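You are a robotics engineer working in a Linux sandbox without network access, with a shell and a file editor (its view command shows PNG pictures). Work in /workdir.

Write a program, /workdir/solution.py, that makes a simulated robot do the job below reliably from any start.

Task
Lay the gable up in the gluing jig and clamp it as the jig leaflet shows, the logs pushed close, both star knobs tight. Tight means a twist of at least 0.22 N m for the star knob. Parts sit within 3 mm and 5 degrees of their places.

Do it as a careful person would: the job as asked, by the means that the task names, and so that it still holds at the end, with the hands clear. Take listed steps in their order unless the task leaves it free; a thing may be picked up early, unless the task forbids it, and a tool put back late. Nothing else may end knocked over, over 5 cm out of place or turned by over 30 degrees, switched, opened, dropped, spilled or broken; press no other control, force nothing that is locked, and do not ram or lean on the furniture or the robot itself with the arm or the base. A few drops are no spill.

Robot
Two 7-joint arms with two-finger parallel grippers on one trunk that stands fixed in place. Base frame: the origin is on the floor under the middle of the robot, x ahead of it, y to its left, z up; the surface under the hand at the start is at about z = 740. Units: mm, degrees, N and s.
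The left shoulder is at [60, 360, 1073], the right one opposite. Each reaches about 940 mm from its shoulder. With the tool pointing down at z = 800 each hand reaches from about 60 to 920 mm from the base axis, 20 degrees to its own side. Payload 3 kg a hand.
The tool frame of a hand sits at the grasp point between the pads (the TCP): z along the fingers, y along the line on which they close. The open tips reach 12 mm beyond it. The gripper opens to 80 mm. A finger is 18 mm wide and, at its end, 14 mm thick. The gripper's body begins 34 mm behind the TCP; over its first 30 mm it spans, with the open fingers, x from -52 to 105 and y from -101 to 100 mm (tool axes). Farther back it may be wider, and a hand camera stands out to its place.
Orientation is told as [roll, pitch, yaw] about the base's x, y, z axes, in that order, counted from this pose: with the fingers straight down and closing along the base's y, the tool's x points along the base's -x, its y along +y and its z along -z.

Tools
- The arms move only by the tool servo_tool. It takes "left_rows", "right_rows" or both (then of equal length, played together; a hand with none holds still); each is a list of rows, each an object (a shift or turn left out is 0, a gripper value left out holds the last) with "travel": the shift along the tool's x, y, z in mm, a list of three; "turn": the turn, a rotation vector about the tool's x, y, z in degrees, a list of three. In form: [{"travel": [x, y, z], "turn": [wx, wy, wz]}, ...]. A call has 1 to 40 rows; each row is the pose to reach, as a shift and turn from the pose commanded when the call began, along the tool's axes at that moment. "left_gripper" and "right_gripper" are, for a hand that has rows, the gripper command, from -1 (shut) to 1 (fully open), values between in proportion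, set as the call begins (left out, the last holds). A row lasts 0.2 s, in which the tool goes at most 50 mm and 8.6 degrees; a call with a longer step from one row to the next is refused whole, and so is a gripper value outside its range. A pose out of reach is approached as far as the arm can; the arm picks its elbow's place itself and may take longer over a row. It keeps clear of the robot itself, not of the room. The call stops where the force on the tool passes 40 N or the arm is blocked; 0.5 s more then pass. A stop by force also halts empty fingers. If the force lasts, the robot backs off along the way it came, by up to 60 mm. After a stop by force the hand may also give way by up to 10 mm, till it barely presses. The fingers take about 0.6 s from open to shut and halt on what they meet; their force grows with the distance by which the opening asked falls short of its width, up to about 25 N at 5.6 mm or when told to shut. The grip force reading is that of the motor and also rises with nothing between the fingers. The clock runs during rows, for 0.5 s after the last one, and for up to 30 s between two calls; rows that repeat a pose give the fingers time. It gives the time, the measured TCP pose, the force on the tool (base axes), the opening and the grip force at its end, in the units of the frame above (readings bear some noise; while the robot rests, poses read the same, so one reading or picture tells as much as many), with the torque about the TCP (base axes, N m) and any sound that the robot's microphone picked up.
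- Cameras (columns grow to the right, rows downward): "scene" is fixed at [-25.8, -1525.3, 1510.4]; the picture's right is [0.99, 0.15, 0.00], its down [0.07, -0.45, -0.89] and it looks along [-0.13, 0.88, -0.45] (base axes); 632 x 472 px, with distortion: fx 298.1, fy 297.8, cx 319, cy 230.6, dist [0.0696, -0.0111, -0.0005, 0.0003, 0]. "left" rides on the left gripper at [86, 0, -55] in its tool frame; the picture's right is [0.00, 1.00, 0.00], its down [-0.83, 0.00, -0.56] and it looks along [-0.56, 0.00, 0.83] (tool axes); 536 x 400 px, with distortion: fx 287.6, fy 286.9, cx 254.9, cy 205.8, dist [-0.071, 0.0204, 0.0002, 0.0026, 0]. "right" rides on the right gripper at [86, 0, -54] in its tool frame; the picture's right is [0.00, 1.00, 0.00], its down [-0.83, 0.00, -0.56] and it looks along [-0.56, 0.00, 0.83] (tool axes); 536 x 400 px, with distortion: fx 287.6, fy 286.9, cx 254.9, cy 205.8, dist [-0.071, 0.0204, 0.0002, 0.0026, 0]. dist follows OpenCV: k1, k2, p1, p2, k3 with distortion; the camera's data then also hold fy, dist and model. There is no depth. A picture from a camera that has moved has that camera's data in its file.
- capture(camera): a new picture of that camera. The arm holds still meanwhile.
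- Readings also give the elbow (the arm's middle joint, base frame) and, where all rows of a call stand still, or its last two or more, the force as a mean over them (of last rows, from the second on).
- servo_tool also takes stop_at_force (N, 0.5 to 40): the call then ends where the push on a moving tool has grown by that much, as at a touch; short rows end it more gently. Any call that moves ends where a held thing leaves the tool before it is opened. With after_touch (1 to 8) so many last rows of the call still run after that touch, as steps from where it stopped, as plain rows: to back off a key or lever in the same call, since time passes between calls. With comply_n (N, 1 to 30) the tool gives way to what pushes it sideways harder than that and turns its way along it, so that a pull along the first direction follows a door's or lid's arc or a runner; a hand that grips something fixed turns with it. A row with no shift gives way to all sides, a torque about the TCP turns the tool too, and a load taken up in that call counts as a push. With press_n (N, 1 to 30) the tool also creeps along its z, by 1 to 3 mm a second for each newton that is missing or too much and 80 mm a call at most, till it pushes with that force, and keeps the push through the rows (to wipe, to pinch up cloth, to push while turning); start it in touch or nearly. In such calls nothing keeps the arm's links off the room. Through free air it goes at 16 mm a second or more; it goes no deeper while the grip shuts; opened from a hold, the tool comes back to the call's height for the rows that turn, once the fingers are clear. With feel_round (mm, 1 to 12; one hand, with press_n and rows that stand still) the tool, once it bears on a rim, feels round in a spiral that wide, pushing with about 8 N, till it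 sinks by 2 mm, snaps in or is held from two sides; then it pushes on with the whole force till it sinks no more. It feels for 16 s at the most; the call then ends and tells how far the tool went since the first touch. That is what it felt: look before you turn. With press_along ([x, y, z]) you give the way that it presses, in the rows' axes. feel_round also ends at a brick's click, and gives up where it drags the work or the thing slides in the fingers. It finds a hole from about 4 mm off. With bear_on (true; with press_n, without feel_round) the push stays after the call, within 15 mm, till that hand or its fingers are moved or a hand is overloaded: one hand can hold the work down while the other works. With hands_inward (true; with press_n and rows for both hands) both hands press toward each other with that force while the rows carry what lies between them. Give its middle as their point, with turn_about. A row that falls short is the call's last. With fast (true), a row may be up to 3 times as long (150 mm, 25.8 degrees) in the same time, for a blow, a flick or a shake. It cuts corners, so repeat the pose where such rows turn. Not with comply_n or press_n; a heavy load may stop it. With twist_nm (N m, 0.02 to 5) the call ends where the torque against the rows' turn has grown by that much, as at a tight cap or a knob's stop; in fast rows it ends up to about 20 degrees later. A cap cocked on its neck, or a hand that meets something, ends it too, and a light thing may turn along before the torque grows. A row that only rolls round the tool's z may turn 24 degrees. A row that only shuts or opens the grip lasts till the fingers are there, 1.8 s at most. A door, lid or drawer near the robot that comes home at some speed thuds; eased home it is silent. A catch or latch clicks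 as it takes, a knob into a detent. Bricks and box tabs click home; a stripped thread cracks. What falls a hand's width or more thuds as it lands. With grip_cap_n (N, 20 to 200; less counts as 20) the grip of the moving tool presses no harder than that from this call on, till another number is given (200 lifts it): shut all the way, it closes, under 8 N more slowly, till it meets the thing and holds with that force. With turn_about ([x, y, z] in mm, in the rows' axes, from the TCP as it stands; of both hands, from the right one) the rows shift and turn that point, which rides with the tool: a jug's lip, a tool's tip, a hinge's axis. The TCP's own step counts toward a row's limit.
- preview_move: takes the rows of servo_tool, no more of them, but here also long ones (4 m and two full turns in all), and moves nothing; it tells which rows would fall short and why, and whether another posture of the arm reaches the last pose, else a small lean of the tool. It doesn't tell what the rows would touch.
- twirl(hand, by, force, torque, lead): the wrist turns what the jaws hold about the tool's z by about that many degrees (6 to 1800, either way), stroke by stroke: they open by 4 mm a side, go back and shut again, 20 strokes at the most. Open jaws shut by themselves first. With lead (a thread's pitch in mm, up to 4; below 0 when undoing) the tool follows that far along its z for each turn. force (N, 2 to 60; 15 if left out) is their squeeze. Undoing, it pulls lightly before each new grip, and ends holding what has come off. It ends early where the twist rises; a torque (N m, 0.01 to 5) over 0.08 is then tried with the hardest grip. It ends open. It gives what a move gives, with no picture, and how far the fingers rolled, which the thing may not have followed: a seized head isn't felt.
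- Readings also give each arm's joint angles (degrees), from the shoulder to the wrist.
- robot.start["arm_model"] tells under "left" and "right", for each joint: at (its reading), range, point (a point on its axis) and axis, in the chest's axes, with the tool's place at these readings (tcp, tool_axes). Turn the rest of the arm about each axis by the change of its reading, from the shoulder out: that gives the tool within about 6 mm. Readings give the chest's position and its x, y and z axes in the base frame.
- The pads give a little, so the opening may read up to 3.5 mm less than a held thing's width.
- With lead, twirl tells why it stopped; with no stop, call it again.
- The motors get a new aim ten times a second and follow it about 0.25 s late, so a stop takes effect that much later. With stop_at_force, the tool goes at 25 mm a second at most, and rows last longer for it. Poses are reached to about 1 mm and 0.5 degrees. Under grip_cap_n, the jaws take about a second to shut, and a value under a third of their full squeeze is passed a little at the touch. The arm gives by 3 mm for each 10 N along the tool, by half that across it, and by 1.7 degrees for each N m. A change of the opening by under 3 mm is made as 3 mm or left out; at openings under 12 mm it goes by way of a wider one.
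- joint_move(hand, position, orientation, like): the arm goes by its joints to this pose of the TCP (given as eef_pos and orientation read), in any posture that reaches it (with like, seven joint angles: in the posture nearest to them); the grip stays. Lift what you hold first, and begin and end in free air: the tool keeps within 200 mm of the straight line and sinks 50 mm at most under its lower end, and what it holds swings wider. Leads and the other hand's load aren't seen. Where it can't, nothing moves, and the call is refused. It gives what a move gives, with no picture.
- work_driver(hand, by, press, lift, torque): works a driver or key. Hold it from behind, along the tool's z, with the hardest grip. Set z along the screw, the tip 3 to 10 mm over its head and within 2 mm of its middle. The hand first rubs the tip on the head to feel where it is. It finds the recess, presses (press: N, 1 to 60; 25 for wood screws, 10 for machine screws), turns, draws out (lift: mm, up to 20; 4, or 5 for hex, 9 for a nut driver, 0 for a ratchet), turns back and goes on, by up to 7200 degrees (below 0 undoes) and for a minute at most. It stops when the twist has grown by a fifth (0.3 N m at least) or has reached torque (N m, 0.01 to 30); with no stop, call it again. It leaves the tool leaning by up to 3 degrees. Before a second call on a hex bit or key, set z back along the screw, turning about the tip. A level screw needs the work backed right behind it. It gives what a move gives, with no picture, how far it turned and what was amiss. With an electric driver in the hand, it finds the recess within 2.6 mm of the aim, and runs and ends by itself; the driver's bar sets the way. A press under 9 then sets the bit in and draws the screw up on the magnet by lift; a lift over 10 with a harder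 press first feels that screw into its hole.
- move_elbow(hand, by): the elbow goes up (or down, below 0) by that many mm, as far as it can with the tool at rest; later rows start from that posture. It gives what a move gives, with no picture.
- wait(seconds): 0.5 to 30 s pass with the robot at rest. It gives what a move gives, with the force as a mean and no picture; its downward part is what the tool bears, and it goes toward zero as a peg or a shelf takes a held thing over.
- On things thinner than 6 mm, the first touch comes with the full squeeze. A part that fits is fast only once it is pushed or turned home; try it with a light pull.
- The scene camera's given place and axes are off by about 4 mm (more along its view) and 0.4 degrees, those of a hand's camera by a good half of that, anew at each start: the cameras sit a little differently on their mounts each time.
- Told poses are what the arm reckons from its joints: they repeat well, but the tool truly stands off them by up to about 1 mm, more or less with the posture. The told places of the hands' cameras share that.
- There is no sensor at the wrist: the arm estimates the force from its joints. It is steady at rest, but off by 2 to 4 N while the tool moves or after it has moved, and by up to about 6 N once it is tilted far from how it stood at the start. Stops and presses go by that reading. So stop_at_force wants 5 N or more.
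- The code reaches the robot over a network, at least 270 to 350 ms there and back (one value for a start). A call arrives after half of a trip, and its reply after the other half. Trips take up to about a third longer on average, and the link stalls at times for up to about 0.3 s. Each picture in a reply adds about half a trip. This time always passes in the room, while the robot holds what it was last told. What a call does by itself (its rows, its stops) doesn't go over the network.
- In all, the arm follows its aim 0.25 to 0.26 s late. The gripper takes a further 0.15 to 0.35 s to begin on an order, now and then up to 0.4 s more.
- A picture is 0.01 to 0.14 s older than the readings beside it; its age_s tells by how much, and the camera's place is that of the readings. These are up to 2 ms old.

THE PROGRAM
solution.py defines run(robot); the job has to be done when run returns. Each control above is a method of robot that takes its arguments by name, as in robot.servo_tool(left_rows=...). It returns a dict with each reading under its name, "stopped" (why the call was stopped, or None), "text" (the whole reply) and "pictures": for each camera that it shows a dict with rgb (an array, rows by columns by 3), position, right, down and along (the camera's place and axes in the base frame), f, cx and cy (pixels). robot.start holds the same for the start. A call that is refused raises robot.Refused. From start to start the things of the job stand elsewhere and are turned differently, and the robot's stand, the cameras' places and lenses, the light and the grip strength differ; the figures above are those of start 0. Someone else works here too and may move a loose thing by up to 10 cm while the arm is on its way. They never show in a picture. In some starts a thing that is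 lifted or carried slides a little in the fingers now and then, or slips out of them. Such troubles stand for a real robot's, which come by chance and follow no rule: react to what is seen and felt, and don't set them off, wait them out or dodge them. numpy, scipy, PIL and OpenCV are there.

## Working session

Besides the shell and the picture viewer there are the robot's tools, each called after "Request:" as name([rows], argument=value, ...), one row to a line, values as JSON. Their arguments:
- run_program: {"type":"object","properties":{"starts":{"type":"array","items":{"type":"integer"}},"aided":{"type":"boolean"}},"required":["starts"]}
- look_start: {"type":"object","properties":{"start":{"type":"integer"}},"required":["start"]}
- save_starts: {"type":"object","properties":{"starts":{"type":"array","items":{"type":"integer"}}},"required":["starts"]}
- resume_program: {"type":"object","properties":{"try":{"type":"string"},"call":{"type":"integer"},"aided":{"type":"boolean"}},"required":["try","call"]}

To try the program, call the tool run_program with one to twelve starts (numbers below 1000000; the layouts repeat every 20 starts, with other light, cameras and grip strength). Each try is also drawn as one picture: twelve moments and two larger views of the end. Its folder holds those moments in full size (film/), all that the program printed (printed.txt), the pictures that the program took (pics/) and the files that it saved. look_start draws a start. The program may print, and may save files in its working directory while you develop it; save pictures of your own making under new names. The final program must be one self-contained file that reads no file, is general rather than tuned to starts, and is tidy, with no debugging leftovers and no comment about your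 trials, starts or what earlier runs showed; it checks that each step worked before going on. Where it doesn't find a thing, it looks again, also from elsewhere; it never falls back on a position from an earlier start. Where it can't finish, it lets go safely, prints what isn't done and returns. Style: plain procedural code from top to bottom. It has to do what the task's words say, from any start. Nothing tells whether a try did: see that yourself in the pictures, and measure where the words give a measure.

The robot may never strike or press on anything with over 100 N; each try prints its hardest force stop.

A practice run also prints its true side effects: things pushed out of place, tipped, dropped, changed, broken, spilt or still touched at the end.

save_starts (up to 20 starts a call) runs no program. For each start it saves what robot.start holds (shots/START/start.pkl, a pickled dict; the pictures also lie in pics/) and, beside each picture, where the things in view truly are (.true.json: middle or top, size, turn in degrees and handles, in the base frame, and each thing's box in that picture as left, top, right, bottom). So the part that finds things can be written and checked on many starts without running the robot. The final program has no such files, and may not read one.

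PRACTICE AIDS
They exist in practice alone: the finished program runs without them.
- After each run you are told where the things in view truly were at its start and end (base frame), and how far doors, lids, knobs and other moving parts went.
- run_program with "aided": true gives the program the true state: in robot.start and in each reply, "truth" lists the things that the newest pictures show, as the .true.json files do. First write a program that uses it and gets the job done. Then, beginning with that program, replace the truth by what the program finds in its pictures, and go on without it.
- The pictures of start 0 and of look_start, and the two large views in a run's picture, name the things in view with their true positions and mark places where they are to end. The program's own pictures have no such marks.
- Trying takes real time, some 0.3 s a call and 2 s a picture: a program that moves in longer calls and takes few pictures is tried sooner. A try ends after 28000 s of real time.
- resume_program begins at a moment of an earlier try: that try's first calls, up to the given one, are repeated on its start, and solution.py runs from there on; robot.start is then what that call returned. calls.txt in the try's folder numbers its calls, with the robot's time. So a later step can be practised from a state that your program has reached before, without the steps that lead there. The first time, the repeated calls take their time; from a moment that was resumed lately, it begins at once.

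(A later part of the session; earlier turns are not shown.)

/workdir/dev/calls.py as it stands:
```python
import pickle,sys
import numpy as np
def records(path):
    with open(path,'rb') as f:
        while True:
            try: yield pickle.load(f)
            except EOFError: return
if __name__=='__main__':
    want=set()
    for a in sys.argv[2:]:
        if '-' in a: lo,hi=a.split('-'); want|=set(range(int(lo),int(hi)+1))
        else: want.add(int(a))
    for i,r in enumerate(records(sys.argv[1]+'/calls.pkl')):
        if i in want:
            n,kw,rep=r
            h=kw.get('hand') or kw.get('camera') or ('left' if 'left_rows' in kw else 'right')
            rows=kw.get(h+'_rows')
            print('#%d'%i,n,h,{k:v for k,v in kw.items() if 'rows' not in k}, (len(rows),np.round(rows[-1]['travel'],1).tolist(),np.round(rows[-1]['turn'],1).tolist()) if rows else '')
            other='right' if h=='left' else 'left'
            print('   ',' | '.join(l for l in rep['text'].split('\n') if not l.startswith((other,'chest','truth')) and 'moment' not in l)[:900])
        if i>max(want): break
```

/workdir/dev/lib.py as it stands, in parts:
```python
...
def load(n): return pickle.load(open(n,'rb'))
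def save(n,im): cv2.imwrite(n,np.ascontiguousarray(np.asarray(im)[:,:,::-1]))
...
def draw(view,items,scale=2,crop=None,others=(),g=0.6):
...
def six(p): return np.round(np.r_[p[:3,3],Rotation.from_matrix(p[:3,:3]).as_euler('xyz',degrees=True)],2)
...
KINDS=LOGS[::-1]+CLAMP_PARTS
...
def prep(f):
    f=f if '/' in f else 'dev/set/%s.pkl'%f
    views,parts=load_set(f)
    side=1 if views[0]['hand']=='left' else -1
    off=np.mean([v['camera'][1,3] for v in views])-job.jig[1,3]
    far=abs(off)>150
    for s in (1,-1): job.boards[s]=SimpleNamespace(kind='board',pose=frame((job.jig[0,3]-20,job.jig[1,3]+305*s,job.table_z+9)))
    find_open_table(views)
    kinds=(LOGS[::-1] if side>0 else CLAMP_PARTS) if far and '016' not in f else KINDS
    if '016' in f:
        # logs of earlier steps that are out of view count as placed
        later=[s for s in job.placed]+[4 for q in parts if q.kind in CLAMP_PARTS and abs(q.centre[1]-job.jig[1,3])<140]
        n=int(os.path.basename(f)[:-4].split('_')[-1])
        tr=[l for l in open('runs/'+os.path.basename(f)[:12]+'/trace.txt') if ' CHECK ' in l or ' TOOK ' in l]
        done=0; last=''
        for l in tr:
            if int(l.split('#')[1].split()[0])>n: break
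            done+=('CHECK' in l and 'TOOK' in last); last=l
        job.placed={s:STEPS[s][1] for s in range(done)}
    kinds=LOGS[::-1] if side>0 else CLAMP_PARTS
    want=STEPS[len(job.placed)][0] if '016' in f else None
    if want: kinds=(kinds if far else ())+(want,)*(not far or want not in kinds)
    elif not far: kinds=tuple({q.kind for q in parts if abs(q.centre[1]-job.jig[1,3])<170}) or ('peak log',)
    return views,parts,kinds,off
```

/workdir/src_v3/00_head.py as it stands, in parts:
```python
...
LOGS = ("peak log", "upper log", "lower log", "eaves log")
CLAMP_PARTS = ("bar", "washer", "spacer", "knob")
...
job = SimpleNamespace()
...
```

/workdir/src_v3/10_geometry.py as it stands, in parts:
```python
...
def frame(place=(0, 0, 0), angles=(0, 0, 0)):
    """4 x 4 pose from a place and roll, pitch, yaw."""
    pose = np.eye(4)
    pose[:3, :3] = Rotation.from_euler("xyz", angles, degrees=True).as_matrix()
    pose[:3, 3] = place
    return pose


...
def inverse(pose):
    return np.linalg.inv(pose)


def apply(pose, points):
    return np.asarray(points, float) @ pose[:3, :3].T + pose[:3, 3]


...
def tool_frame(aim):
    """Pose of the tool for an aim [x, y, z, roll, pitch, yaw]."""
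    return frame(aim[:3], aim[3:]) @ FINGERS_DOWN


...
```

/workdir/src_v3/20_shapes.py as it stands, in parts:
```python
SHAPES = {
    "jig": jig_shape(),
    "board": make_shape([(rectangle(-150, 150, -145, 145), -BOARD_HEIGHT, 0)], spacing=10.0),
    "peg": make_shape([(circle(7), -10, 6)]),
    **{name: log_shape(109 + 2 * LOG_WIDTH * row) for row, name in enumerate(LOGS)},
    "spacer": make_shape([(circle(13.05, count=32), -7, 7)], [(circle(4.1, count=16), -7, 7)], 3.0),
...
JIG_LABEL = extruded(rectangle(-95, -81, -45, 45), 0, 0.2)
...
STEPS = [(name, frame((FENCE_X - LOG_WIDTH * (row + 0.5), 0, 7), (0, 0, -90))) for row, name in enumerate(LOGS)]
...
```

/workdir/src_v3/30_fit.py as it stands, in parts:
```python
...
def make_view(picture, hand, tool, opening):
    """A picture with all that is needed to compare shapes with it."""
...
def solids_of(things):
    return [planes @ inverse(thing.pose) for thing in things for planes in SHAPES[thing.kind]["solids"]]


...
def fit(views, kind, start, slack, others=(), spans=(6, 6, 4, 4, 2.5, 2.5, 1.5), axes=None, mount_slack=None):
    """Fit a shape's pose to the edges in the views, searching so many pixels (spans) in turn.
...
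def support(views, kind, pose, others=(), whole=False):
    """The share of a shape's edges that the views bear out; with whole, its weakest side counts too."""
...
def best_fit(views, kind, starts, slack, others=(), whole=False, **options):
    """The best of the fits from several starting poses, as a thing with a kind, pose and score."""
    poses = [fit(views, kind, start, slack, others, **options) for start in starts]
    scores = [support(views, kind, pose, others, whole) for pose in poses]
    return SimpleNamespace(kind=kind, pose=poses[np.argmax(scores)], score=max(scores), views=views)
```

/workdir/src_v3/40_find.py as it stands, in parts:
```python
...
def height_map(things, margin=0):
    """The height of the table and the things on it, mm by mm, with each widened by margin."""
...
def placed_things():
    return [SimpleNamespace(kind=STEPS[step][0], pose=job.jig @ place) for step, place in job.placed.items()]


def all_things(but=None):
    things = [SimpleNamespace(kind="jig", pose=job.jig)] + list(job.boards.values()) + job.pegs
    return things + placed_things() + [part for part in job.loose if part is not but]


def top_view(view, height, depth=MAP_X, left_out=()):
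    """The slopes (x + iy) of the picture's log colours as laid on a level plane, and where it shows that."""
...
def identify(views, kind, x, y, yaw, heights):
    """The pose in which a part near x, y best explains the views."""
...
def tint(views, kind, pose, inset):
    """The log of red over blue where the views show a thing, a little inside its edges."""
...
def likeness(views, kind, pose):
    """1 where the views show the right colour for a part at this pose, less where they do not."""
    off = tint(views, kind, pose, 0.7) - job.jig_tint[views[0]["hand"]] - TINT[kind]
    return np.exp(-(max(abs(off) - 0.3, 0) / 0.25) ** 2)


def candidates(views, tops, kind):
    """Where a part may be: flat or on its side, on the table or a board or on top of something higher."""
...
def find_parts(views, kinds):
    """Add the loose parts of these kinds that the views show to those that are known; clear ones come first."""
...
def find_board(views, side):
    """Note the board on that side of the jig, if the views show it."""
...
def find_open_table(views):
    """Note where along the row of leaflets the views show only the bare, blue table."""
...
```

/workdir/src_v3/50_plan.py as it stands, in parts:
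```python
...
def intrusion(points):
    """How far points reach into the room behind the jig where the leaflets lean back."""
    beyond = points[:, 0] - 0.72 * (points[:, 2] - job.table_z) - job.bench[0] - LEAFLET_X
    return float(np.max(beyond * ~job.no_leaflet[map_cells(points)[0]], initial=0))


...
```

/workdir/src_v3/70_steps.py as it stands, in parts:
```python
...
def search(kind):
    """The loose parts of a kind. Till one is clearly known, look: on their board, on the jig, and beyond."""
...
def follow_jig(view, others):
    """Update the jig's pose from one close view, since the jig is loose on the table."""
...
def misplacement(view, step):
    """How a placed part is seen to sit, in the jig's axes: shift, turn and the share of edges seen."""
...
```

View /tmp/a.png

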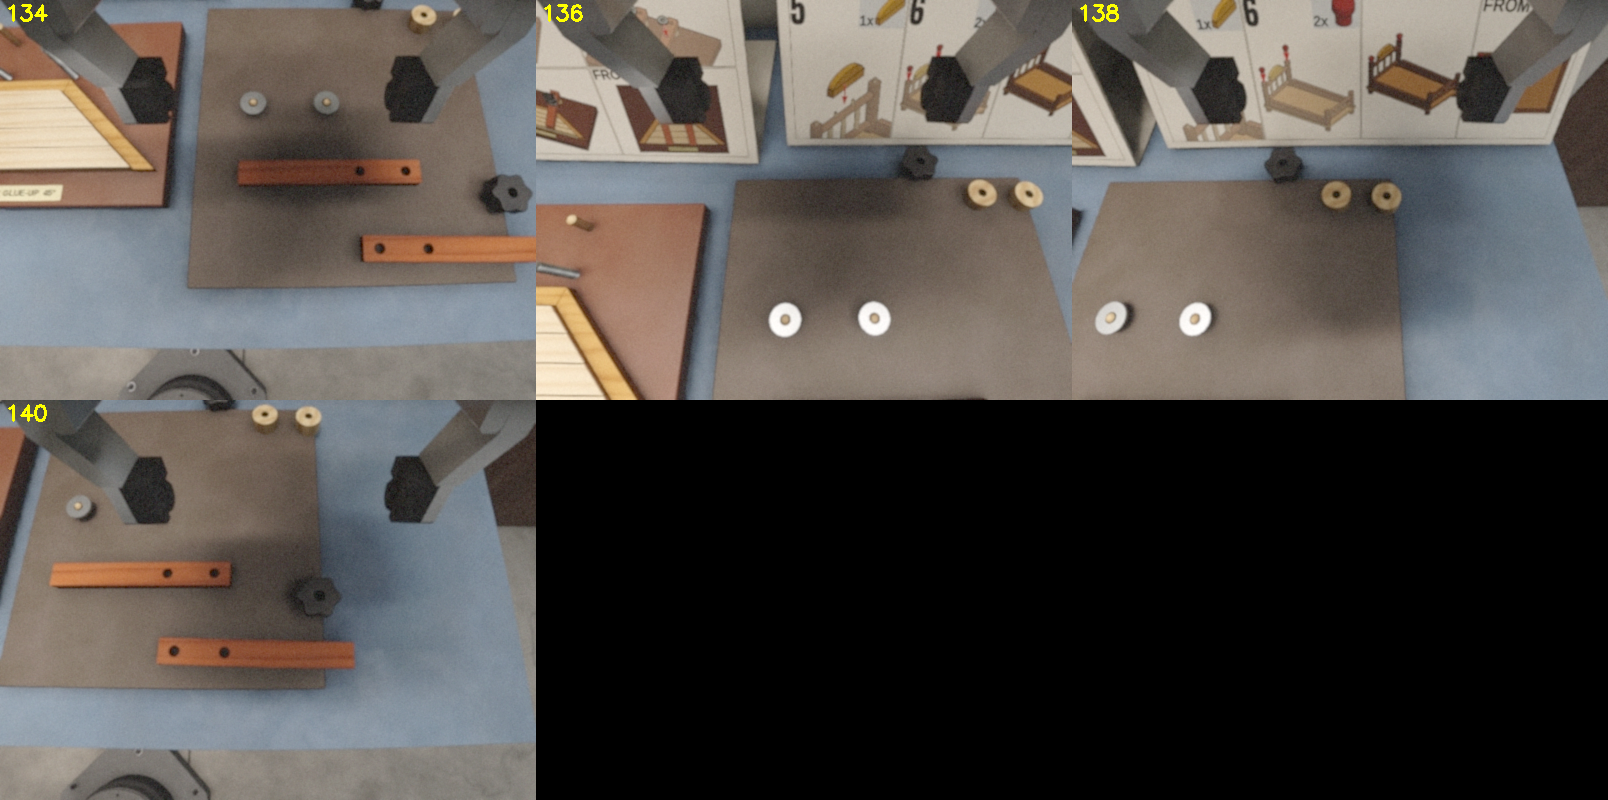

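```bash
cd /workdir; export OMP_NUM_THREADS=1 OPENBLAS_NUM_THREADS=1; grep -v 'fit\|  jig' runs/025_start201/trace.txt | cut -c1-260 | tail -14; echo; head -8 runs/025_start208/trace.txt | cut -c1-200; cat /tmp/mk0.txt
cat >> dev/lib.py <<'E'
import json
def pic_views(run,numbers,opening=80):
    """views from a final-build run's pictures; the tool's pose is derived from the camera's."""
    s=load(glob.glob('/workdir/shots/*/start.pkl')[0]); out={}
    for n in numbers:
        f=glob.glob(f'{run}/pics/{n:03d}_*.png')[0]; h='left' if 'left' in f else 'right'
        p=json.load(open(f[:-3]+'json')); p['rgb']=cv2.imread(f)[:,:,::-1]
        ref=make_view(s['pictures'][h],h,np.eye(4),80)['camera']; t=tool_frame(np.r_[s[h+'_eef_pos'],s[h+'_orientation']])
        cam=make_view(p,h,np.eye(4),80)['camera']
        out[n]=make_view(p,h,cam@inverse(ref)@t,opening); out[n]['name']=(run,n)
    return out
def pic_numbers(run): return sorted(int(os.path.basename(f).split('_')[0]) for f in glob.glob(run+'/pics/*.png') if not os.path.basename(f).startswith('000'))
def pic_setup(run,J):
    ns=pic_numbers(run); vs=pic_views(run,ns[:14]); job.jig=frame((*J,761)); job.jig_level={}; job.jig_tint={}
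    for h in ('right','left'):
        cal=[v for n,v in vs.items() if v['hand']==h]; cal=cal[1:5] if h=='right' else cal[:4]
        job.mount[h]=np.eye(4)
        pose=fit(cal,'jig',job.jig,[3,3,1,.1,.1,2],spans=(12,12,8,8,6,6,4,4,2.5,2.5,1.5,1.5),mount_slack=[2,2,5,.4,.4,.4])
        job.jig=pose; job.jig_level[h]=pose[2,3]; job.jig_tint[h]=tint(cal,'jig',pose,[.9,.9,0])
    job.table_z=np.mean(list(job.jig_level.values()))-21; job.bench=np.r_[job.jig[:2,3]-[150,0],job.table_z]
    job.boards, job.pegs, job.loose, job.placed = {}, [], [], {}
    job.failed_grasps, job.doubted, job.drags, job.no_leaflet = [], [], 0, np.zeros(1520,bool)
E
cat > /tmp/t.py <<'E'
exec(open('dev/lib.py').read())
run='runs/024_start201'; pic_setup(run,(620,-30)); print(six(job.jig),job.jig_tint,six(job.mount['right']))
views=list(pic_views(run,[134,136,138,140]).values()); job.placed={s:STEPS[s][1] for s in range(4)}
find_board(views,-1); find_open_table(views); print(six(job.boards[-1].pose),job.boards[-1].score)
heights=height_map(all_things())
fittings = [apply(job.jig, piece) for piece in SHAPES["jig"]["pieces"][1:] + [JIG_LABEL]]
tops = {level: [top_view(view, level, job.jig[0, 3] + np.array([-270, 195]), fittings) for view in views] for level in job.table_z + np.array([21, 35, 49])}
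print([np.round(c).tolist() for c in candidates(views,tops,'spacer')])
for x,y in ((726,-426),(724,-472)):
    p=identify(views,'spacer',x,y,0,heights); print(six(p.pose),p.score,support(views,'spacer',p.pose),likeness(views,'spacer',p.pose),tint(views,'spacer',p.pose,.7)-job.jig_tint['right'],intrusion(p.pose[None,:3,3]))
find_parts(views,CLAMP_PARTS); print([(p.kind,six(p.pose),p.score) for p in job.loose])
E
python /tmp/t.py
```

```text
 278 #125   loose bar [481,-421,755,0,0,89] 0.52 | bar [550,-315,755,0,0,-89] 0.51 | knob [529,-475,759,0,0,-92] 0.42 | knob [763,-373,751,0,0,-22] 0.37 | spacer [728,-426,757,0,0,56] 0.45 | spacer [725,-472,756,0,0,0] 0.45
 320 #133   loose bar [481,-421,755,0,0,89] 0.52 | bar [550,-315,755,0,0,-89] 0.51 | knob [529,-475,759,0,0,-92] 0.42 | knob [763,-373,751,0,0,-22] 0.37 | spacer [728,-426,757,0,0,56] 0.45 | spacer [725,-472,756,0,0,0] 0.45
 341 #142   loose bar [481,-421,755,0,0,89] 0.52 | bar [550,-315,755,0,0,-89] 0.51 | knob [529,-475,759,0,0,-92] 0.42 | knob [763,-373,751,0,0,-22] 0.37 | spacer [728,-426,757,0,0,56] 0.45 | spacer [725,-472,756,0,0,0] 0.45
 362 #151   loose bar [481,-421,755,0,0,89] 0.52 | bar [550,-315,755,0,0,-89] 0.51 | knob [529,-475,759,0,0,-92] 0.42 | washer [619,-317,759,0,0,0] 0.75 | washer [618,-245,759,0,0,0] 0.69 | knob [761,-374,751,0,0,36] 0.39 | spacer [724,-472,756,0,0,-1] 0.49 | 
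 399 #155 closer spacer [724.1, -472.0, 756.2, 0.0, -0.0, 0.1] 0.53 [([726.0, -426.0, 756.0], 158.0, 0), ([724.0, -472.0, 756.0], -155.0, 0)]
 399 #155 grasp spacer right [722.9, -470.9, 764.0, 0.0, -12.0, -44.9] open 40.1 cost 2.85 
 404 #157 grasp spacer right [723.5, -470.8, 764.2, -0.0, -12.0, -44.3] open 40.1 cost 2.84 
 413 #161 TOOK spacer [0.4, 0.0, 7.8, -171.5, -8.3, 134.3] w 25.0
 417 #163 held [0.4, 0.4, 7.3, -171.1, -8.9, 134.2] world [694.5, 4.9, 836.0, 0.3, 0.8, 75.0] [([726.0, -426.0, 756.0], 158.0, 0), ([694.0, 5.0, 836.0], -81.0, 0)]
 424 #166 held [0.4, 0.4, 7.3, -171.1, -8.9, 134.2] world [695.7, 5.1, 769.3, -0.1, 0.1, 75.6] [([726.0, -426.0, 756.0], 158.0, 0), ([696.0, 5.0, 769.0], -77.0, 1)]
 424 #166 thread True [694.9, 4.1, 776.5, -0.1, -12.6, 30.5] [695.7, 3.9, 775.3, 0.0, -12.4, 30.5]
 431 #170 CHECK spacer [0.6, -0.0, 0.0] 0.0 0.75
 431 #170 CHECK spacer [0.6, -0.0, 0.0] 0.0 0.75
 431 #170 CHECK eaves log [0.5, 0.6, 0.0] 0.1 0.58

   7 #3      fit jig 6 0.61 moved [-0.2, -0.0, 0.5]
   7 #3 jig [465.8, -32.0, 761.0, 0.0, 0.0, 0.0]
  24 #11 MISHAP in calibrate the views of the jig do not agree
  32 #14      fit jig 6 0.57 moved [-0.7, -1.6, -1.2]
  32 #14 jig [469.3, -29.6, 761.0, 0.0, 0.0, -0.1]
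  49 #22 cal right [469.8, -29.8, 760.8, 0.0, 0.0, -0.1] [2.2, 3.4, 1.9, -0.0, -0.0, 0.0]
  73 #31 cal left [469.6, -29.9, 760.3, 0.1, 0.1, -0.2] [0.6, -1.1, 2.1, -0.0, -0.3, -0.1]
  89 #39   loose eaves [475,271,756,0,0,-90] 0.75 | lower [308,348,755,0,0,-114] 0.68 | upper [539,263,756,0,0,-90] 0.66 | peak [409,278,756,0,0,-90] 0.60
023_start184 19
023_start185 22
023_start186 20
[619.73 -30.45 762.    -0.07   0.08   0.34] {'right': np.float64(0.7959715184218883), 'left': np.float64(0.7005666496195129)} [-0.11  2.17 -2.03 -0.3   0.1   0.13]
[ 599.69 -335.11  748.69   -0.03   -0.03    0.17] 0.6515750195226901
[[726.0, -474.0, 0.0], [728.0, -426.0, 0.0], [534.0, -154.0, 0.0], [774.0, -200.0, 0.0], [530.0, -160.0, 0.0], [530.0, -138.0, 0.0], [586.0, -162.0, 0.0], [530.0, -108.0, 0.0], [528.0, -158.0, 83.0], [530.0, -136.0, 166.0], [530.0, -112.0, 166.0], [692.0, -162.0, 0.0]]
[ 726.39 -425.69  756.81   -0.02   -0.1    -1.37] 0.6998818034154328 0.6998818034154328 1.0 -0.09090084018761235 0.0
[ 724.55 -471.74  756.67   -0.04   -0.05   -0.35] 0.6615280003361634 0.6615280003361634 1.0 -0.12085040665925995 0.0
[('bar', array([ 480.38, -421.17,  754.61,    0.01,    0.02,   88.65]), np.float64(0.8396072091185163)), ('bar', array([ 549.73, -315.  ,  754.85,   -0.03,   -0.03,  -89.71]), np.float64(0.6925272040528879)), ('washer', array([ 619.98, -315.22,  758.48,    0.01,    0.01,   -0.34]), np.float64(0.8101782251603135)), ('washer', array([ 619.65, -245.12,  758.29,    0.04,   -0.02,    0.46]), np.float64(0.7673084063472877)), ('spacer', array([ 726.38, -425.69,  756.82,   -0.02,   -0.1 ,   -1.56]), np.float64(0.7000172139787176)), ('spacer', array([ 724.55, -471.74,  756.67,   -0.03,   -0.05,   -0.59]), np.float64(0.6654863571615297)), ('knob', array([ 527.63, -474.36,  759.06,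   -0.02,    0.  ,  -92.81]), np.float64(0.594807391811628)), ('knob', array([ 762.38, -372.83,  751.09,    0.08,   -0.02,   96.12]), np.float64(0.43525992950017245))]
```

```bash
cd /workdir; export OMP_NUM_THREADS=1 OPENBLAS_NUM_THREADS=1; head -4 runs/025_start201/trace.txt | cut -c1-200; for r in runs/0{08,09,10,15,16,23,25}_start*; do echo -n "${r:5} "; grep ' cal \|#3 jig' $r/trace.txt | sed 's/.*cal//; s/.*jig//; s/, /,/g' | tr '\n' ' '; echo; done | cut -c1-200; cat dev/t_cal.py | head -30
```

```text
   7 #3      fit jig 6 0.56 moved [0.7, -0.8, -2.4]
   7 #3 jig [616.7, -30.8, 761.0, 0.0, 0.0, 0.3]
  23 #11 cal right [620.2, -30.0, 761.3, -0.1, 0.0, 0.5] [-0.0, 2.5, -1.9, -0.3, 0.1, -0.2]
  48 #20 cal left [619.8, -30.5, 761.7, -0.1, 0.0, 0.1] [1.1, -0.5, -1.7, -0.2, -0.1, -0.1]
008_start0 
008_start18 
008_start23 
008_start24 
008_start32 
008_start33 
008_start34 
008_start36 
009_start100  [616.5,19.8,761.0,0.0,0.0,-0.3]  right [620.0,20.1,761.7,0.0,0.1,0.0] [-0.4,1.9,2.6,-0.1,0.1,-0.2]  left [620.1,20.0,762.9,0.1,0.1,0.2] [-0.4,0.9,-1.9,-0.1,0.4,-0.3] 
009_start104  [621.9,119.8,761.0,0.0,0.0,-0.6]  right [621.0,119.6,759.9,-0.0,-0.0,-0.3] [-1.2,-2.3,-0.6,-0.2,-0.0,-0.2]  left [619.6,119.3,759.6,0.0,-0.0,-0.2] [-1.3,-0.8,0.6,-0.2,-0.1,-0.2] 
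009_start105  [467.7,68.3,761.0,0.0,0.0,-0.4]  right [469.3,69.9,761.1,-0.0,0.2,-0.1] [1.3,1.8,-3.4,-0.2,0.2,-0.2]  left [470.0,70.8,762.1,-0.1,0.2,0.0] [-1.4,0.9,1.2,-0.0,-0.0,-0.2] 
009_start109  [619.7,67.7,761.0,0.0,0.0,-0.2]  right [619.9,69.9,759.6,-0.0,0.0,-0.1] [0.4,-0.8,2.4,0.0,0.2,-0.0]  left [620.5,70.3,761.7,-0.0,-0.0,0.2] [0.8,0.3,1.5,-0.1,0.0,-0.4] 
009_start111  [571.5,-29.5,761.0,0.0,0.0,0.1]  right [570.4,-28.4,761.3,0.2,-0.0,-0.1] [1.4,0.4,-2.3,-0.1,-0.1,0.2]  left [570.2,-29.9,761.0,0.2,-0.0,-0.1] [1.6,-2.0,-0.1,0.1,0.1,0.0] 
009_start116  [620.3,-27.8,761.0,0.0,0.0,0.2]  right [620.5,-30.0,760.4,0.0,-0.0,0.1] [-0.9,-0.6,3.2,-0.0,-0.1,0.2]  left [620.3,-29.8,761.8,-0.0,0.0,-0.1] [-1.5,-1.5,-1.7,-0.3,-0.1,0.1] 
010_start123  [670.7,-32.3,761.0,0.0,0.0,-0.1]  right [670.1,-30.2,760.8,0.1,0.0,-0.1] [1.0,0.3,-1.2,0.1,0.2,0.0]  left [670.6,-29.7,760.4,0.1,-0.0,0.1] [-0.3,-2.6,0.9,-0.2,0.1,-0.1] 
010_start125  [471.6,67.4,761.0,0.0,0.0,-0.2]  right [469.6,70.1,760.8,0.0,0.0,-0.1] [1.1,-0.8,-4.8,-0.1,0.2,0.1]  left [469.7,69.8,762.0,0.1,0.1,-0.0] [2.3,-0.7,-6.2,-0.2,0.0,0.2] 
010_start126  [467.3,118.5,761.0,0.0,0.0,0.1]  right [469.6,120.0,761.5,0.0,0.1,-0.1] [1.9,0.4,5.6,0.0,-0.1,0.2]  left [470.0,119.7,760.9,0.0,0.0,-0.1] [-0.9,-1.0,4.4,-0.1,-0.0,0.2] 
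010_start128  [469.3,-30.1,761.0,0.0,0.0,0.1]  right [470.0,-29.9,761.3,0.0,0.0,-0.3] [1.8,1.7,-2.5,-0.0,-0.3,0.2]  left [471.3,-29.9,761.8,-0.0,-0.0,0.0] [0.4,-1.0,0.5,-0.1,-0.1,0.1] 
010_start133  [520.6,-32.7,761.0,0.0,0.0,-0.2]  right [520.3,-30.1,761.2,0.1,-0.0,-0.1] [-0.2,1.6,-1.5,0.1,0.4,0.0]  left [519.8,-30.1,761.8,0.1,0.0,-0.0] [0.5,1.4,1.7,-0.0,0.1,0.1] 
010_start134  [517.0,118.3,761.0,0.0,0.0,0.2]  right [519.5,119.8,761.2,0.0,0.0,0.2] [1.5,1.3,1.7,-0.2,0.1,-0.1]  left [519.3,120.2,761.7,0.0,0.1,0.3] [-0.7,-1.2,-1.0,-0.3,0.1,-0.2] 
010_start136  [619.8,-34.5,761.0,0.0,0.0,-0.2]  right [619.8,-30.5,760.7,-0.0,0.1,0.0] [1.6,-1.2,-1.9,-0.1,0.3,-0.1]  left [620.1,-30.0,761.8,-0.1,0.1,0.2] [1.0,1.1,3.9,-0.3,0.1,0.1] 
010_start139  [520.7,21.7,761.0,0.0,0.0,0.0]  right [519.6,20.7,762.0,0.0,0.1,0.1] [-0.6,0.1,-1.5,-0.1,-0.0,-0.1]  left [519.7,20.3,762.3,0.0,0.2,0.0] [1.8,1.8,-1.0,-0.1,-0.1,0.2] 
015_start141  [620.5,-32.6,761.0,0.0,0.0,-0.0]  right [620.3,-30.2,761.5,-0.0,0.0,0.2] [1.5,-1.3,0.8,-0.1,0.1,-0.2]  left [620.2,-29.9,762.8,-0.1,-0.0,-0.1] [1.9,0.3,-1.9,0.1,0.4,-0.1] 
015_start142  [522.4,70.1,761.0,0.0,0.0,0.1]  right [520.1,69.7,760.9,0.1,0.0,0.2] [0.9,-0.1,-1.9,0.2,-0.1,-0.2]  left [519.9,69.9,762.3,0.0,0.1,0.2] [-3.0,2.0,3.1,-0.0,-0.1,-0.1] 
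015_start145  [469.0,69.5,761.0,0.0,0.0,-0.1]  right [469.9,69.7,761.4,-0.0,-0.0,0.0] [0.5,0.5,2.3,0.1,-0.0,-0.1]  left [469.5,69.8,761.3,-0.0,0.0,0.1] [2.2,0.1,-1.4,-0.0,-0.1,-0.0] 
015_start147  [565.7,19.8,761.0,0.0,0.0,0.3]  right [569.7,20.7,760.9,0.1,-0.0,0.2] [-0.5,1.5,-0.4,-0.4,0.2,0.1]  left [570.2,19.7,762.5,0.0,-0.0,-0.1] [-1.5,3.3,0.1,-0.1,-0.1,0.0] 
015_start150  [619.1,21.2,761.0,0.0,0.0,-0.1]  right [619.7,20.5,761.5,0.1,0.0,0.1] [-0.9,1.5,1.2,0.2,0.0,-0.2]  left [620.6,21.5,762.4,0.2,0.0,-0.1] [-0.0,-0.2,-1.6,-0.3,-0.1,0.1] 
015_start152  [624.0,71.0,761.0,0.0,0.0,-0.1]  right [620.5,70.3,761.3,0.0,-0.0,0.1] [-1.9,-1.5,-7.1,-0.0,0.1,-0.2]  left [621.2,71.0,762.2,0.0,-0.1,0.2] [1.0,1.2,2.8,-0.2,-0.1,-0.2] 
015_start155  [466.9,-81.4,761.0,0.0,0.0,0.3]  right [469.4,-80.1,760.0,0.0,0.1,-0.3] [1.8,0.5,4.6,-0.0,-0.2,0.4]  left [470.0,-78.8,761.4,0.1,0.0,0.0] [0.4,0.3,4.4,-0.1,-0.1,0.1] 
015_start156  [623.0,-27.5,761.0,0.0,0.0,0.3]  right [620.7,-30.1,760.5,0.0,-0.1,-0.2] [-0.3,-2.5,-3.1,-0.2,-0.4,0.5]  left [620.0,-29.7,761.4,0.0,-0.0,0.2] [-0.4,-0.3,-5.3,-0.1,0.2,-0.2] 
015_start157  [669.0,-30.2,761.0,0.0,0.0,0.2]  right [670.0,-29.8,760.8,0.0,0.1,0.1] [0.5,0.2,-1.2,-0.2,-0.0,0.1]  left [669.8,-30.1,761.7,-0.0,0.1,0.2] [0.5,-0.8,0.2,-0.1,0.0,-0.4] 
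015_start158  [619.7,20.8,761.0,0.0,0.0,0.0]  right [620.0,20.3,761.8,0.0,-0.0,-0.1] [-1.0,-1.6,3.8,-0.0,0.0,0.1]  left [620.3,20.8,761.6,-0.0,-0.0,0.1] [1.2,0.5,-4.1,-0.4,0.1,-0.2] 
016_start160  [617.0,19.7,761.0,0.0,0.0,0.3]  right [619.3,20.6,761.4,-0.0,-0.0,0.2] [-0.1,0.7,1.4,-0.1,0.1,0.1]  left [620.1,20.4,761.8,-0.1,-0.0,0.1] [1.7,-0.2,1.5,0.1,-0.0,0.1] 
016_start163  [667.9,-31.0,761.0,0.0,0.0,-0.1]  right [670.1,-29.9,760.5,0.1,0.0,0.0] [0.8,-0.1,6.1,-0.0,0.0,-0.2]  left [670.5,-29.2,761.8,-0.0,-0.0,0.0] [2.0,-0.4,1.3,-0.1,0.0,0.0] 
016_start171  [569.6,-28.1,761.0,0.0,0.0,0.1]  right [570.2,-29.8,761.3,0.1,0.0,0.1] [-0.8,-0.0,-1.6,-0.4,-0.1,0.0]  left [570.2,-30.1,761.9,0.1,0.0,0.0] [-0.3,0.9,-0.2,0.0,-0.2,-0.1] 
016_start172  [619.4,67.2,761.0,0.0,0.0,0.2]  right [619.6,70.0,762.0,0.1,0.1,0.1] [2.2,-1.0,0.5,-0.1,0.0,0.1]  left [619.5,71.3,761.9,0.0,0.1,0.3] [-0.6,2.1,-0.2,-0.2,0.0,-0.1] 
016_start174  [522.7,120.8,761.0,0.0,0.0,0.2]  right [520.2,120.5,762.8,0.0,0.0,0.1] [-0.1,-1.5,-4.4,-0.1,0.0,0.0]  left [519.6,120.1,761.1,-0.1,0.1,0.0] [0.8,-0.7,-6.3,0.1,-0.0,-0.1] 
016_start179  [517.9,22.4,761.0,0.0,0.0,-0.3]  right [519.1,20.9,761.1,0.1,0.0,-0.1] [-0.9,1.3,0.1,-0.2,0.0,-0.3]  left [520.4,20.6,762.4,0.1,0.1,-0.1] [-1.1,3.1,-2.1,-0.0,0.1,-0.1] 
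023_start181  [619.2,-31.0,761.0,0.0,0.0,-0.0]  right [620.9,-30.0,760.7,0.1,-0.0,-0.2] [1.8,1.8,-0.4,0.0,-0.1,0.1]  left [620.6,-30.4,761.3,-0.0,-0.0,0.1] [0.3,-0.4,7.0,-0.2,0.1,0.1] 
023_start182  [520.5,68.7,761.0,0.0,0.0,0.2]  right [519.7,69.7,760.8,-0.1,0.0,0.2] [0.9,-1.0,-1.7,-0.2,0.0,0.0]  left [520.3,70.2,762.7,-0.1,0.0,0.0] [-2.4,-1.2,-2.0,-0.0,0.1,-0.2] 
023_start184  [615.8,121.4,761.0,0.0,0.0,0.3]  right [620.6,120.2,760.0,0.0,-0.1,-0.0] [-1.3,1.5,3.3,-0.2,-0.1,0.3]  left [620.5,120.1,761.6,-0.0,-0.0,-0.1] [0.4,0.0,-2.9,0.1,0.0,-0.0] 
023_start185  [467.7,71.5,761.0,0.0,0.0,0.1]  right [469.4,70.1,761.8,0.0,0.1,-0.1] [-0.1,1.4,-1.4,-0.1,-0.2,0.1]  left [469.4,70.2,762.5,-0.0,0.1,0.1] [0.7,-0.7,1.6,-0.0,0.3,-0.3] 
023_start186  [466.6,117.9,761.0,0.0,0.0,-0.2]  right [469.4,119.2,761.6,-0.0,0.2,-0.0] [1.7,1.9,-1.7,-0.2,0.0,-0.2]  left [469.4,120.7,763.8,0.0,0.2,0.2] [-0.3,0.3,-3.4,-0.0,0.1,-0.1] 
023_start187  [571.6,20.4,761.0,0.0,0.0,0.2]  right [570.4,20.1,761.9,0.1,-0.1,-0.0] [-0.1,-2.4,5.7,-0.0,-0.1,0.1]  left [569.8,20.0,762.4,0.0,-0.0,0.1] [-0.1,-0.7,1.1,-0.2,0.2,0.1] 
023_start188  [470.8,-28.8,761.0,0.0,0.0,-0.2]  right [469.9,-29.9,760.0,0.0,0.0,-0.1] [-1.4,-1.6,0.1,-0.1,0.1,-0.1]  left [470.2,-30.1,761.9,0.0,-0.0,-0.2] [-2.3,0.7,0.3,-0.3,0.0,0.3] 
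023_start189  [616.9,70.1,761.0,0.0,0.0,0.1]  right [619.1,70.4,761.6,-0.1,0.1,0.1] [0.7,2.1,-2.9,-0.1,-0.1,-0.1]  left [620.2,71.0,760.8,-0.0,0.2,0.4] [-0.9,-0.9,-1.9,-0.1,-0.0,-0.2] 
023_start190  [617.8,19.8,761.0,0.0,0.0,0.2]  right [620.1,19.8,759.8,0.0,-0.1,-0.0] [0.0,1.5,0.4,-0.1,-0.0,0.2]  left [620.5,19.5,761.8,-0.1,-0.1,0.0] [2.2,-1.6,-1.1,-0.1,-0.2,-0.0] 
023_start193  [520.1,-26.5,761.0,0.0,0.0,-0.2]  right [520.2,-29.1,761.7,0.1,0.1,-0.2] [-2.1,1.6,-1.9,0.0,-0.1,0.1]  left [519.2,-30.3,762.1,0.1,0.1,-0.0] [-0.5,-3.1,1.6,-0.3,-0.2,-0.0] 
025_start201  [616.7,-30.8,761.0,0.0,0.0,0.3]  right [620.2,-30.0,761.3,-0.1,0.0,0.5] [-0.0,2.5,-1.9,-0.3,0.1,-0.2]  left [619.8,-30.5,761.7,-0.1,0.0,0.1] [1.1,-0.5,-1.7,-0.2,-0.1,-0.1] 
025_start208  [465.8,-32.0,761.0,0.0,0.0,0.0]  right [469.8,-29.8,760.8,0.0,0.0,-0.1] [2.2,3.4,1.9,-0.0,-0.0,0.0]  left [469.6,-29.9,760.3,0.1,0.1,-0.2] [0.6,-1.1,2.1,-0.0,-0.3,-0.1] 
025_start209  [620.5,71.0,761.0,0.0,0.0,0.2]  right [619.9,70.2,761.7,0.0,0.1,-0.1] [-2.2,-0.7,-3.1,-0.0,0.2,0.3]  left [619.8,70.5,761.8,0.0,0.1,-0.0] [-1.0,1.6,-4.8,-0.1,0.1,0.0] 
exec(open('/workdir/dev/lib.py').read())
import time
for s in (0,23,24,32,33,34,36,18):
    T=load(f'runs/008_start{s}/truth.pkl'); J=[t for t in T if 'gluing' in t['name']][0]['centre']
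    for h in ('left','right'):
        job.mount[h]=np.eye(4); t=time.time()
        vs=[V(f'runs/008_start{s}/{h}_cal{k}.pkl') for k in range(4)]
        p,sc=fit(vs,'jig',frame([J[0],J[1],761]),[3,3,1,.1,.1,2],spans=(10,10,8,8,6,6,4,4,2.5,2.5,1.5,1.5),mount_slack=[3,3,3,.4,.4,.4])
        print(s,h,six(p)-[J[0],J[1],761,0,0,0],round(sc,2),six(job.mount[h]),round(vs[0]['noise'],2),round(time.time()-t,2))
    if s==23: save('pics/a.png',np.hstack([draw(vs[k],[('jig',p)],scale=2) for k in (0,3)])[100:])grep: runs/008_start0/trace.txt: No such file or directory
grep: runs/008_start18/trace.txt: No such file or directory
grep: runs/008_start23/trace.txt: No such file or directory
grep: runs/008_start24/trace.txt: No such file or directory
grep: runs/008_start32/trace.txt: No such file or directory
grep: runs/008_start33/trace.txt: No such file or directory
grep: runs/008_start34/trace.txt: No such file or directory
grep: runs/008_start36/trace.txt: No such file or directory
```

```bash
cd /workdir; export OMP_NUM_THREADS=1 OPENBLAS_NUM_THREADS=1; ls dev/set | cut -c1-3 | sort | uniq -c; cat > /tmp/t.py <<'E'
exec(open('dev/lib.py').read())
run='runs/024_start209'; pic_setup(run,(620,70)); print(six(job.jig))
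job.placed={s:STEPS[s][1] for s in range(4)}
v=pic_views(run,[146])[146]; follow_jig(v,placed_things()); print(six(job.jig),misplacement(v,3))
others=solids_of(placed_things()[:3]+[SimpleNamespace(kind='jig',pose=job.jig)])
for s in (-12,-8,-4,0,4,8,12):
    st=job.jig@frame((-abs(s)/2,s,0))@STEPS[3][1]@frame(angles=(0,0,s*0.3))
    p=best_fit([v],'eaves log',[st],[3,3,.3,.2,.2,3],others); print(s,six(inverse(job.jig)@p.pose),round(p.score,2),round(support([v],'eaves log',p.pose,others,True),2))
v=pic_views(run,[133],19)[133]; hv=pic_views(run,[126],50)[126]
print(six(v['tool']),six(hv['tool']))
ims=[]
for x in range(-45,-10,5):
  for flip in (0,):
    st=frame((v['tool'][0,3],v['tool'][1,3]-x,v['tool'][2,3]-8),(0,0,-90))
    p=best_fit([v],'eaves log',[st],[5,.3,4,.3,7,.3],axes=v['tool'],spans=(10,10,6,6,4,4,2.5,2)); print(x,six(inverse(v['tool'])@p.pose),round(p.score,2),round(support([v],'eaves log',p.pose,(),True),2))
    ims.append(draw(v,[('eaves log',p.pose)],scale=2)[:400,350:750])
save('/tmp/a.png',np.vstack([np.hstack(ims[:4]),np.hstack(ims[4:]+[draw(hv,[],scale=1)[:,68:468]])]))
E
python /tmp/t.py; sed -n '90,112p' runs/024_start209/calls.txt | tr '\n' ';'
```

```text
     16 008
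     18 009
     30 010
     21 015
    120 016
    218 023
[619.77  70.42 761.15   0.03   0.13  -0.06]
[619.41  70.57 761.24   0.03   0.13  -0.05] (array([ 0.21609625,  0.94311868, -0.00722049]), np.float64(0.41132084000452096), np.float64(0.42836524990070357))
-12 [-64.34  -9.47   6.98  -0.     0.01 -93.45] 0.23 0.08
-8 [-61.24  -2.65   7.01  -0.     0.02 -91.2 ] 0.42 0.35
-4 [-60.12  -0.25   6.97   0.     0.02 -90.36] 0.54 0.51
0 [-59.08   0.94   6.99   0.    -0.   -89.59] 0.43 0.29
4 [-61.8    5.55   6.87  -0.03   0.   -88.21] 0.79 0.78
8 [-61.78   5.74   6.88  -0.03  -0.01 -88.18] 0.79 0.77
12 [-62.21   6.4    7.01  -0.02  -0.01 -87.79] 0.69 0.63
[ 537.74   99.24  844.54 -179.93    0.36  -90.25] [ 584.88  438.2   811.92 -179.33    0.21  -89.95]
-45 [-41.46   0.64   8.3  179.98   0.4    0.12] 0.27 0.0
-40 [-37.48   0.66   8.28 179.98   0.37   0.12] 0.28 0.0
-35 [-31.27   0.66   8.23 179.98   0.37   0.13] 0.29 0.0
-30 [-27.62   0.67   8.18 179.98   0.33   0.13] 0.3 0.0
-25 [-24.5    0.67   8.22 179.99   0.38   0.13] 0.33 0.0
-20 [-18.43   0.68   8.12 179.99   0.29   0.15] 0.33 0.0
-15 [-15.62   0.69   8.13 179.99   0.3    0.15] 0.32 0.0
90 202.6 s servo_tool;91 203.0 s capture;92 205.5 s servo_tool;93 205.8 s capture;94 208.3 s servo_tool;95 208.7 s capture;96 211.1 s servo_tool;97 211.5 s capture;98 220.7 s servo_tool;99 221.1 s capture;100 223.0 s servo_tool;101 226.1 s servo_tool;102 227.5 s servo_tool;103 229.2 s servo_tool;104 232.5 s servo_tool;105 232.8 s capture;106 235.2 s servo_tool;107 237.9 s servo_tool;108 239.7 s servo_tool;109 241.2 s servo_tool;110 247.2 s servo_tool;111 248.5 s servo_tool;112 250.4 s servo_tool;
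```

View /tmp/a.png

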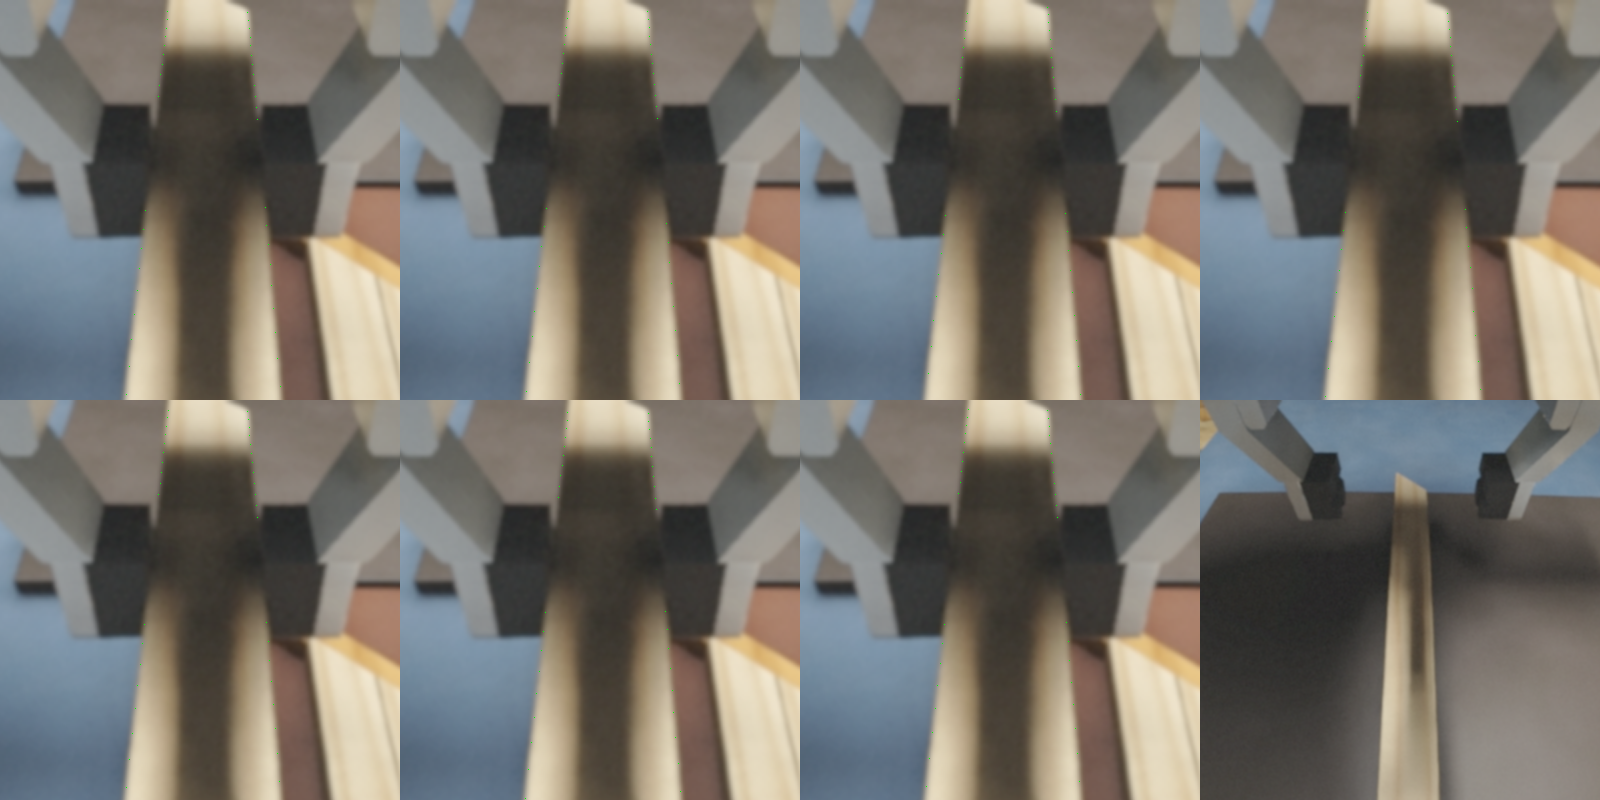

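```bash
cd /workdir; export OMP_NUM_THREADS=1 OPENBLAS_NUM_THREADS=1; cat > /tmp/t.py <<'E'
exec(open('dev/lib.py').read())
run='runs/024_start209'; pic_setup(run,(620,70))
v=pic_views(run,[133],19)[133]
for x in range(10,50,5):
    st=frame((v['tool'][0,3],v['tool'][1,3]-x,v['tool'][2,3]-8),(0,0,-90))
    p=best_fit([v],'eaves log',[st],[5,.3,4,.3,7,.3],axes=v['tool'],spans=(10,10,6,6,4,4,2.5,2)); print(x,six(inverse(v['tool'])@p.pose),round(p.score,2),round(support([v],'eaves log',p.pose,(),True),2))
E
python /tmp/t.py; cat > /tmp/t2.py <<'E'
import re,glob,numpy as np
# in-hand estimate against the truth for logs and bars
for f in sorted(glob.glob('runs/0[012]*/trace.txt')):
    kind=None; last=None
    for l in open(f):
        m=re.search(r'TOOK (\w+) (\w* ?)(\[.*?\])',l)
        if m: kind=m[1]; took=eval(m[3])
        m2=re.search(r'fit .* (\d+) ([\d.]+) moved',l)
        if m2: last=m2
        m=re.search(r'held (\[.*?\]) world (\[.*?\]) (\[.*\])',l)
        if m and kind in('eaves','lower','upper','peak','bar'):
            h,w,T=eval(m[1]),eval(m[2]),eval(m[3])
            if not T: continue
            t=min(T,key=lambda t:np.linalg.norm(np.array(t[0])-w[:3])); e=np.array(w[:3])-t[0]
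            slid=np.linalg.norm(np.array(h[:3])-took[:3])
            if np.abs(e).max()>2.6 or slid>4: print(f[5:17],l.split()[1],kind,'err',np.round(e,1),'took',took[:3],'held',h[:3],'pitch',h[4],'tilt',t[2],last[1],last[2])
E
python /tmp/t2.py | head -50
```

```text
10 [   9.55    0.75    7.98 -179.99    0.49    0.13] 0.34 0.0
15 [  14.55    0.76    7.95 -179.99    0.44    0.12] 0.33 0.0
20 [  19.56    0.77    7.93 -179.98    0.42    0.11] 0.32 0.0
25 [  24.55    0.78    7.92 -179.98    0.4     0.11] 0.32 0.0
30 [  28.49    0.79    7.87 -179.98    0.35    0.11] 0.33 0.0
35 [  27.78    0.78    7.7  -179.97    0.18    0.12] 0.35 0.0
40 [  44.29    0.81    7.8  -179.98    0.72    0.06] 0.31 0.0
45 [  47.97    0.81    7.72 -179.97    0.66    0.06] 0.31 0.0
009_start111 #162 bar err [-4.9  1.3  1.1] took [46.7, 0.0, 9.6] held [51.8, 0.3, 0.1] pitch -6.9 tilt 9 1 0.48
009_start111 #165 bar err [0.  1.4 0.7] took [46.7, 0.0, 9.6] held [46.6, 0.4, 0.0] pitch -9.3 tilt 3 1 0.65
009_start111 #170 bar err [-0.1  1.2  0.3] took [46.7, 0.0, 9.6] held [46.6, 0.5, -0.0] pitch -9.4 tilt 0 1 0.44
010_start133 #162 bar err [-0.1  0.2  0.5] took [46.7, 0.0, 8.0] held [46.7, 0.0, 12.4] pitch 4.7 tilt 5 1 0.65
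015_start152 #124 lower err [ 1.3  0.8 -0.2] took [-10.4, 0.0, 7.7] held [-10.4, 0.5, 11.7] pitch -2.0 tilt 2 1 0.73
015_start158 #100 upper err [0.7 0.8 0.1] took [-0.3, 0.0, 8.0] held [-0.4, -0.1, 13.0] pitch 0.5 tilt 1 1 0.67
023_start186 #36 peak err [-0.1  0.9  3.2] took [-15.0, 0.0, 7.8] held [-15.1, 0.2, 7.0] pitch -0.5 tilt 0 1 0.62
023_start186 #71 upper err [0.3 1.1 2.6] took [0.3, 0.0, 8.5] held [0.3, 0.0, 8.7] pitch 0.1 tilt 180 1 0.74
023_start186 #267 bar err [0.  0.6 2.7] took [-47.4, 0.0, 8.0] held [-47.4, 0.7, 6.2] pitch 0.0 tilt 1 1 0.51
025_start208 #66 upper err [-0.8 -0.5 -3.4] took [-0.1, 0.0, 8.2] held [-0.1, 0.2, 10.3] pitch -2.6 tilt 0 1 0.55
025_start208 #86 lower err [-0.5 -8.6 -1.1] took [9.9, 0.0, 7.2] held [19.1, -0.0, 6.8] pitch 0.2 tilt 0 18 0.32
```

```bash
cd /workdir; export OMP_NUM_THREADS=1 OPENBLAS_NUM_THREADS=1; python - <<'E'
s=open('dev/lib.py').read()
s=s.replace("    kinds=(LOGS[::-1] if side>0 else CLAMP_PARTS) if far and '016' not in f else KINDS\n    if '016' in f:","    stress=os.path.basename(f)[:3] not in ('008','009','010','015')\n    if stress:").replace("if '016' in f else None","if stress else None")
open('dev/lib.py','w').write(s)
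E
cat > dev/t_ls.py <<'E'
exec(open('dev/lib.py').read())
word=sys.argv[1]
for f in sorted(sum([glob.glob('dev/set/*%s*.pkl'%p) for p in sys.argv[2:]],[]),key=lambda f:(f[:20],int(f.split('_')[-1][:-4]))):
    views,parts,kinds,off=prep(f)
    want=STEPS[len(job.placed)][0]
    qs=[q for q in parts if q.kind==word and q.nviews>=1 and (q.tilt>3 or abs(q.centre[1]-job.jig[1,3])<150)]
    if qs and want==word: print(f[8:-4],'y%d'%off,len(job.placed),[((q.centre-np.r_[job.jig[:2,3],0]).astype(int).tolist(),q.tilt,q.nviews) for q in qs])
E
python dev/t_ls.py washer 023; python dev/t_ls.py knob 023
```

```text
Traceback (most recent call last):
  File "/workdir/dev/t_ls.py", line 4, in <module>
    views,parts,kinds,off=prep(f)
                          ~~~~^^^
  File "<string>", line 93, in prep
IndexError: list index out of range
Traceback (most recent call last):
  File "/workdir/dev/t_ls.py", line 4, in <module>
    views,parts,kinds,off=prep(f)
                          ~~~~^^^
  File "<string>", line 93, in prep
IndexError: list index out of range
```

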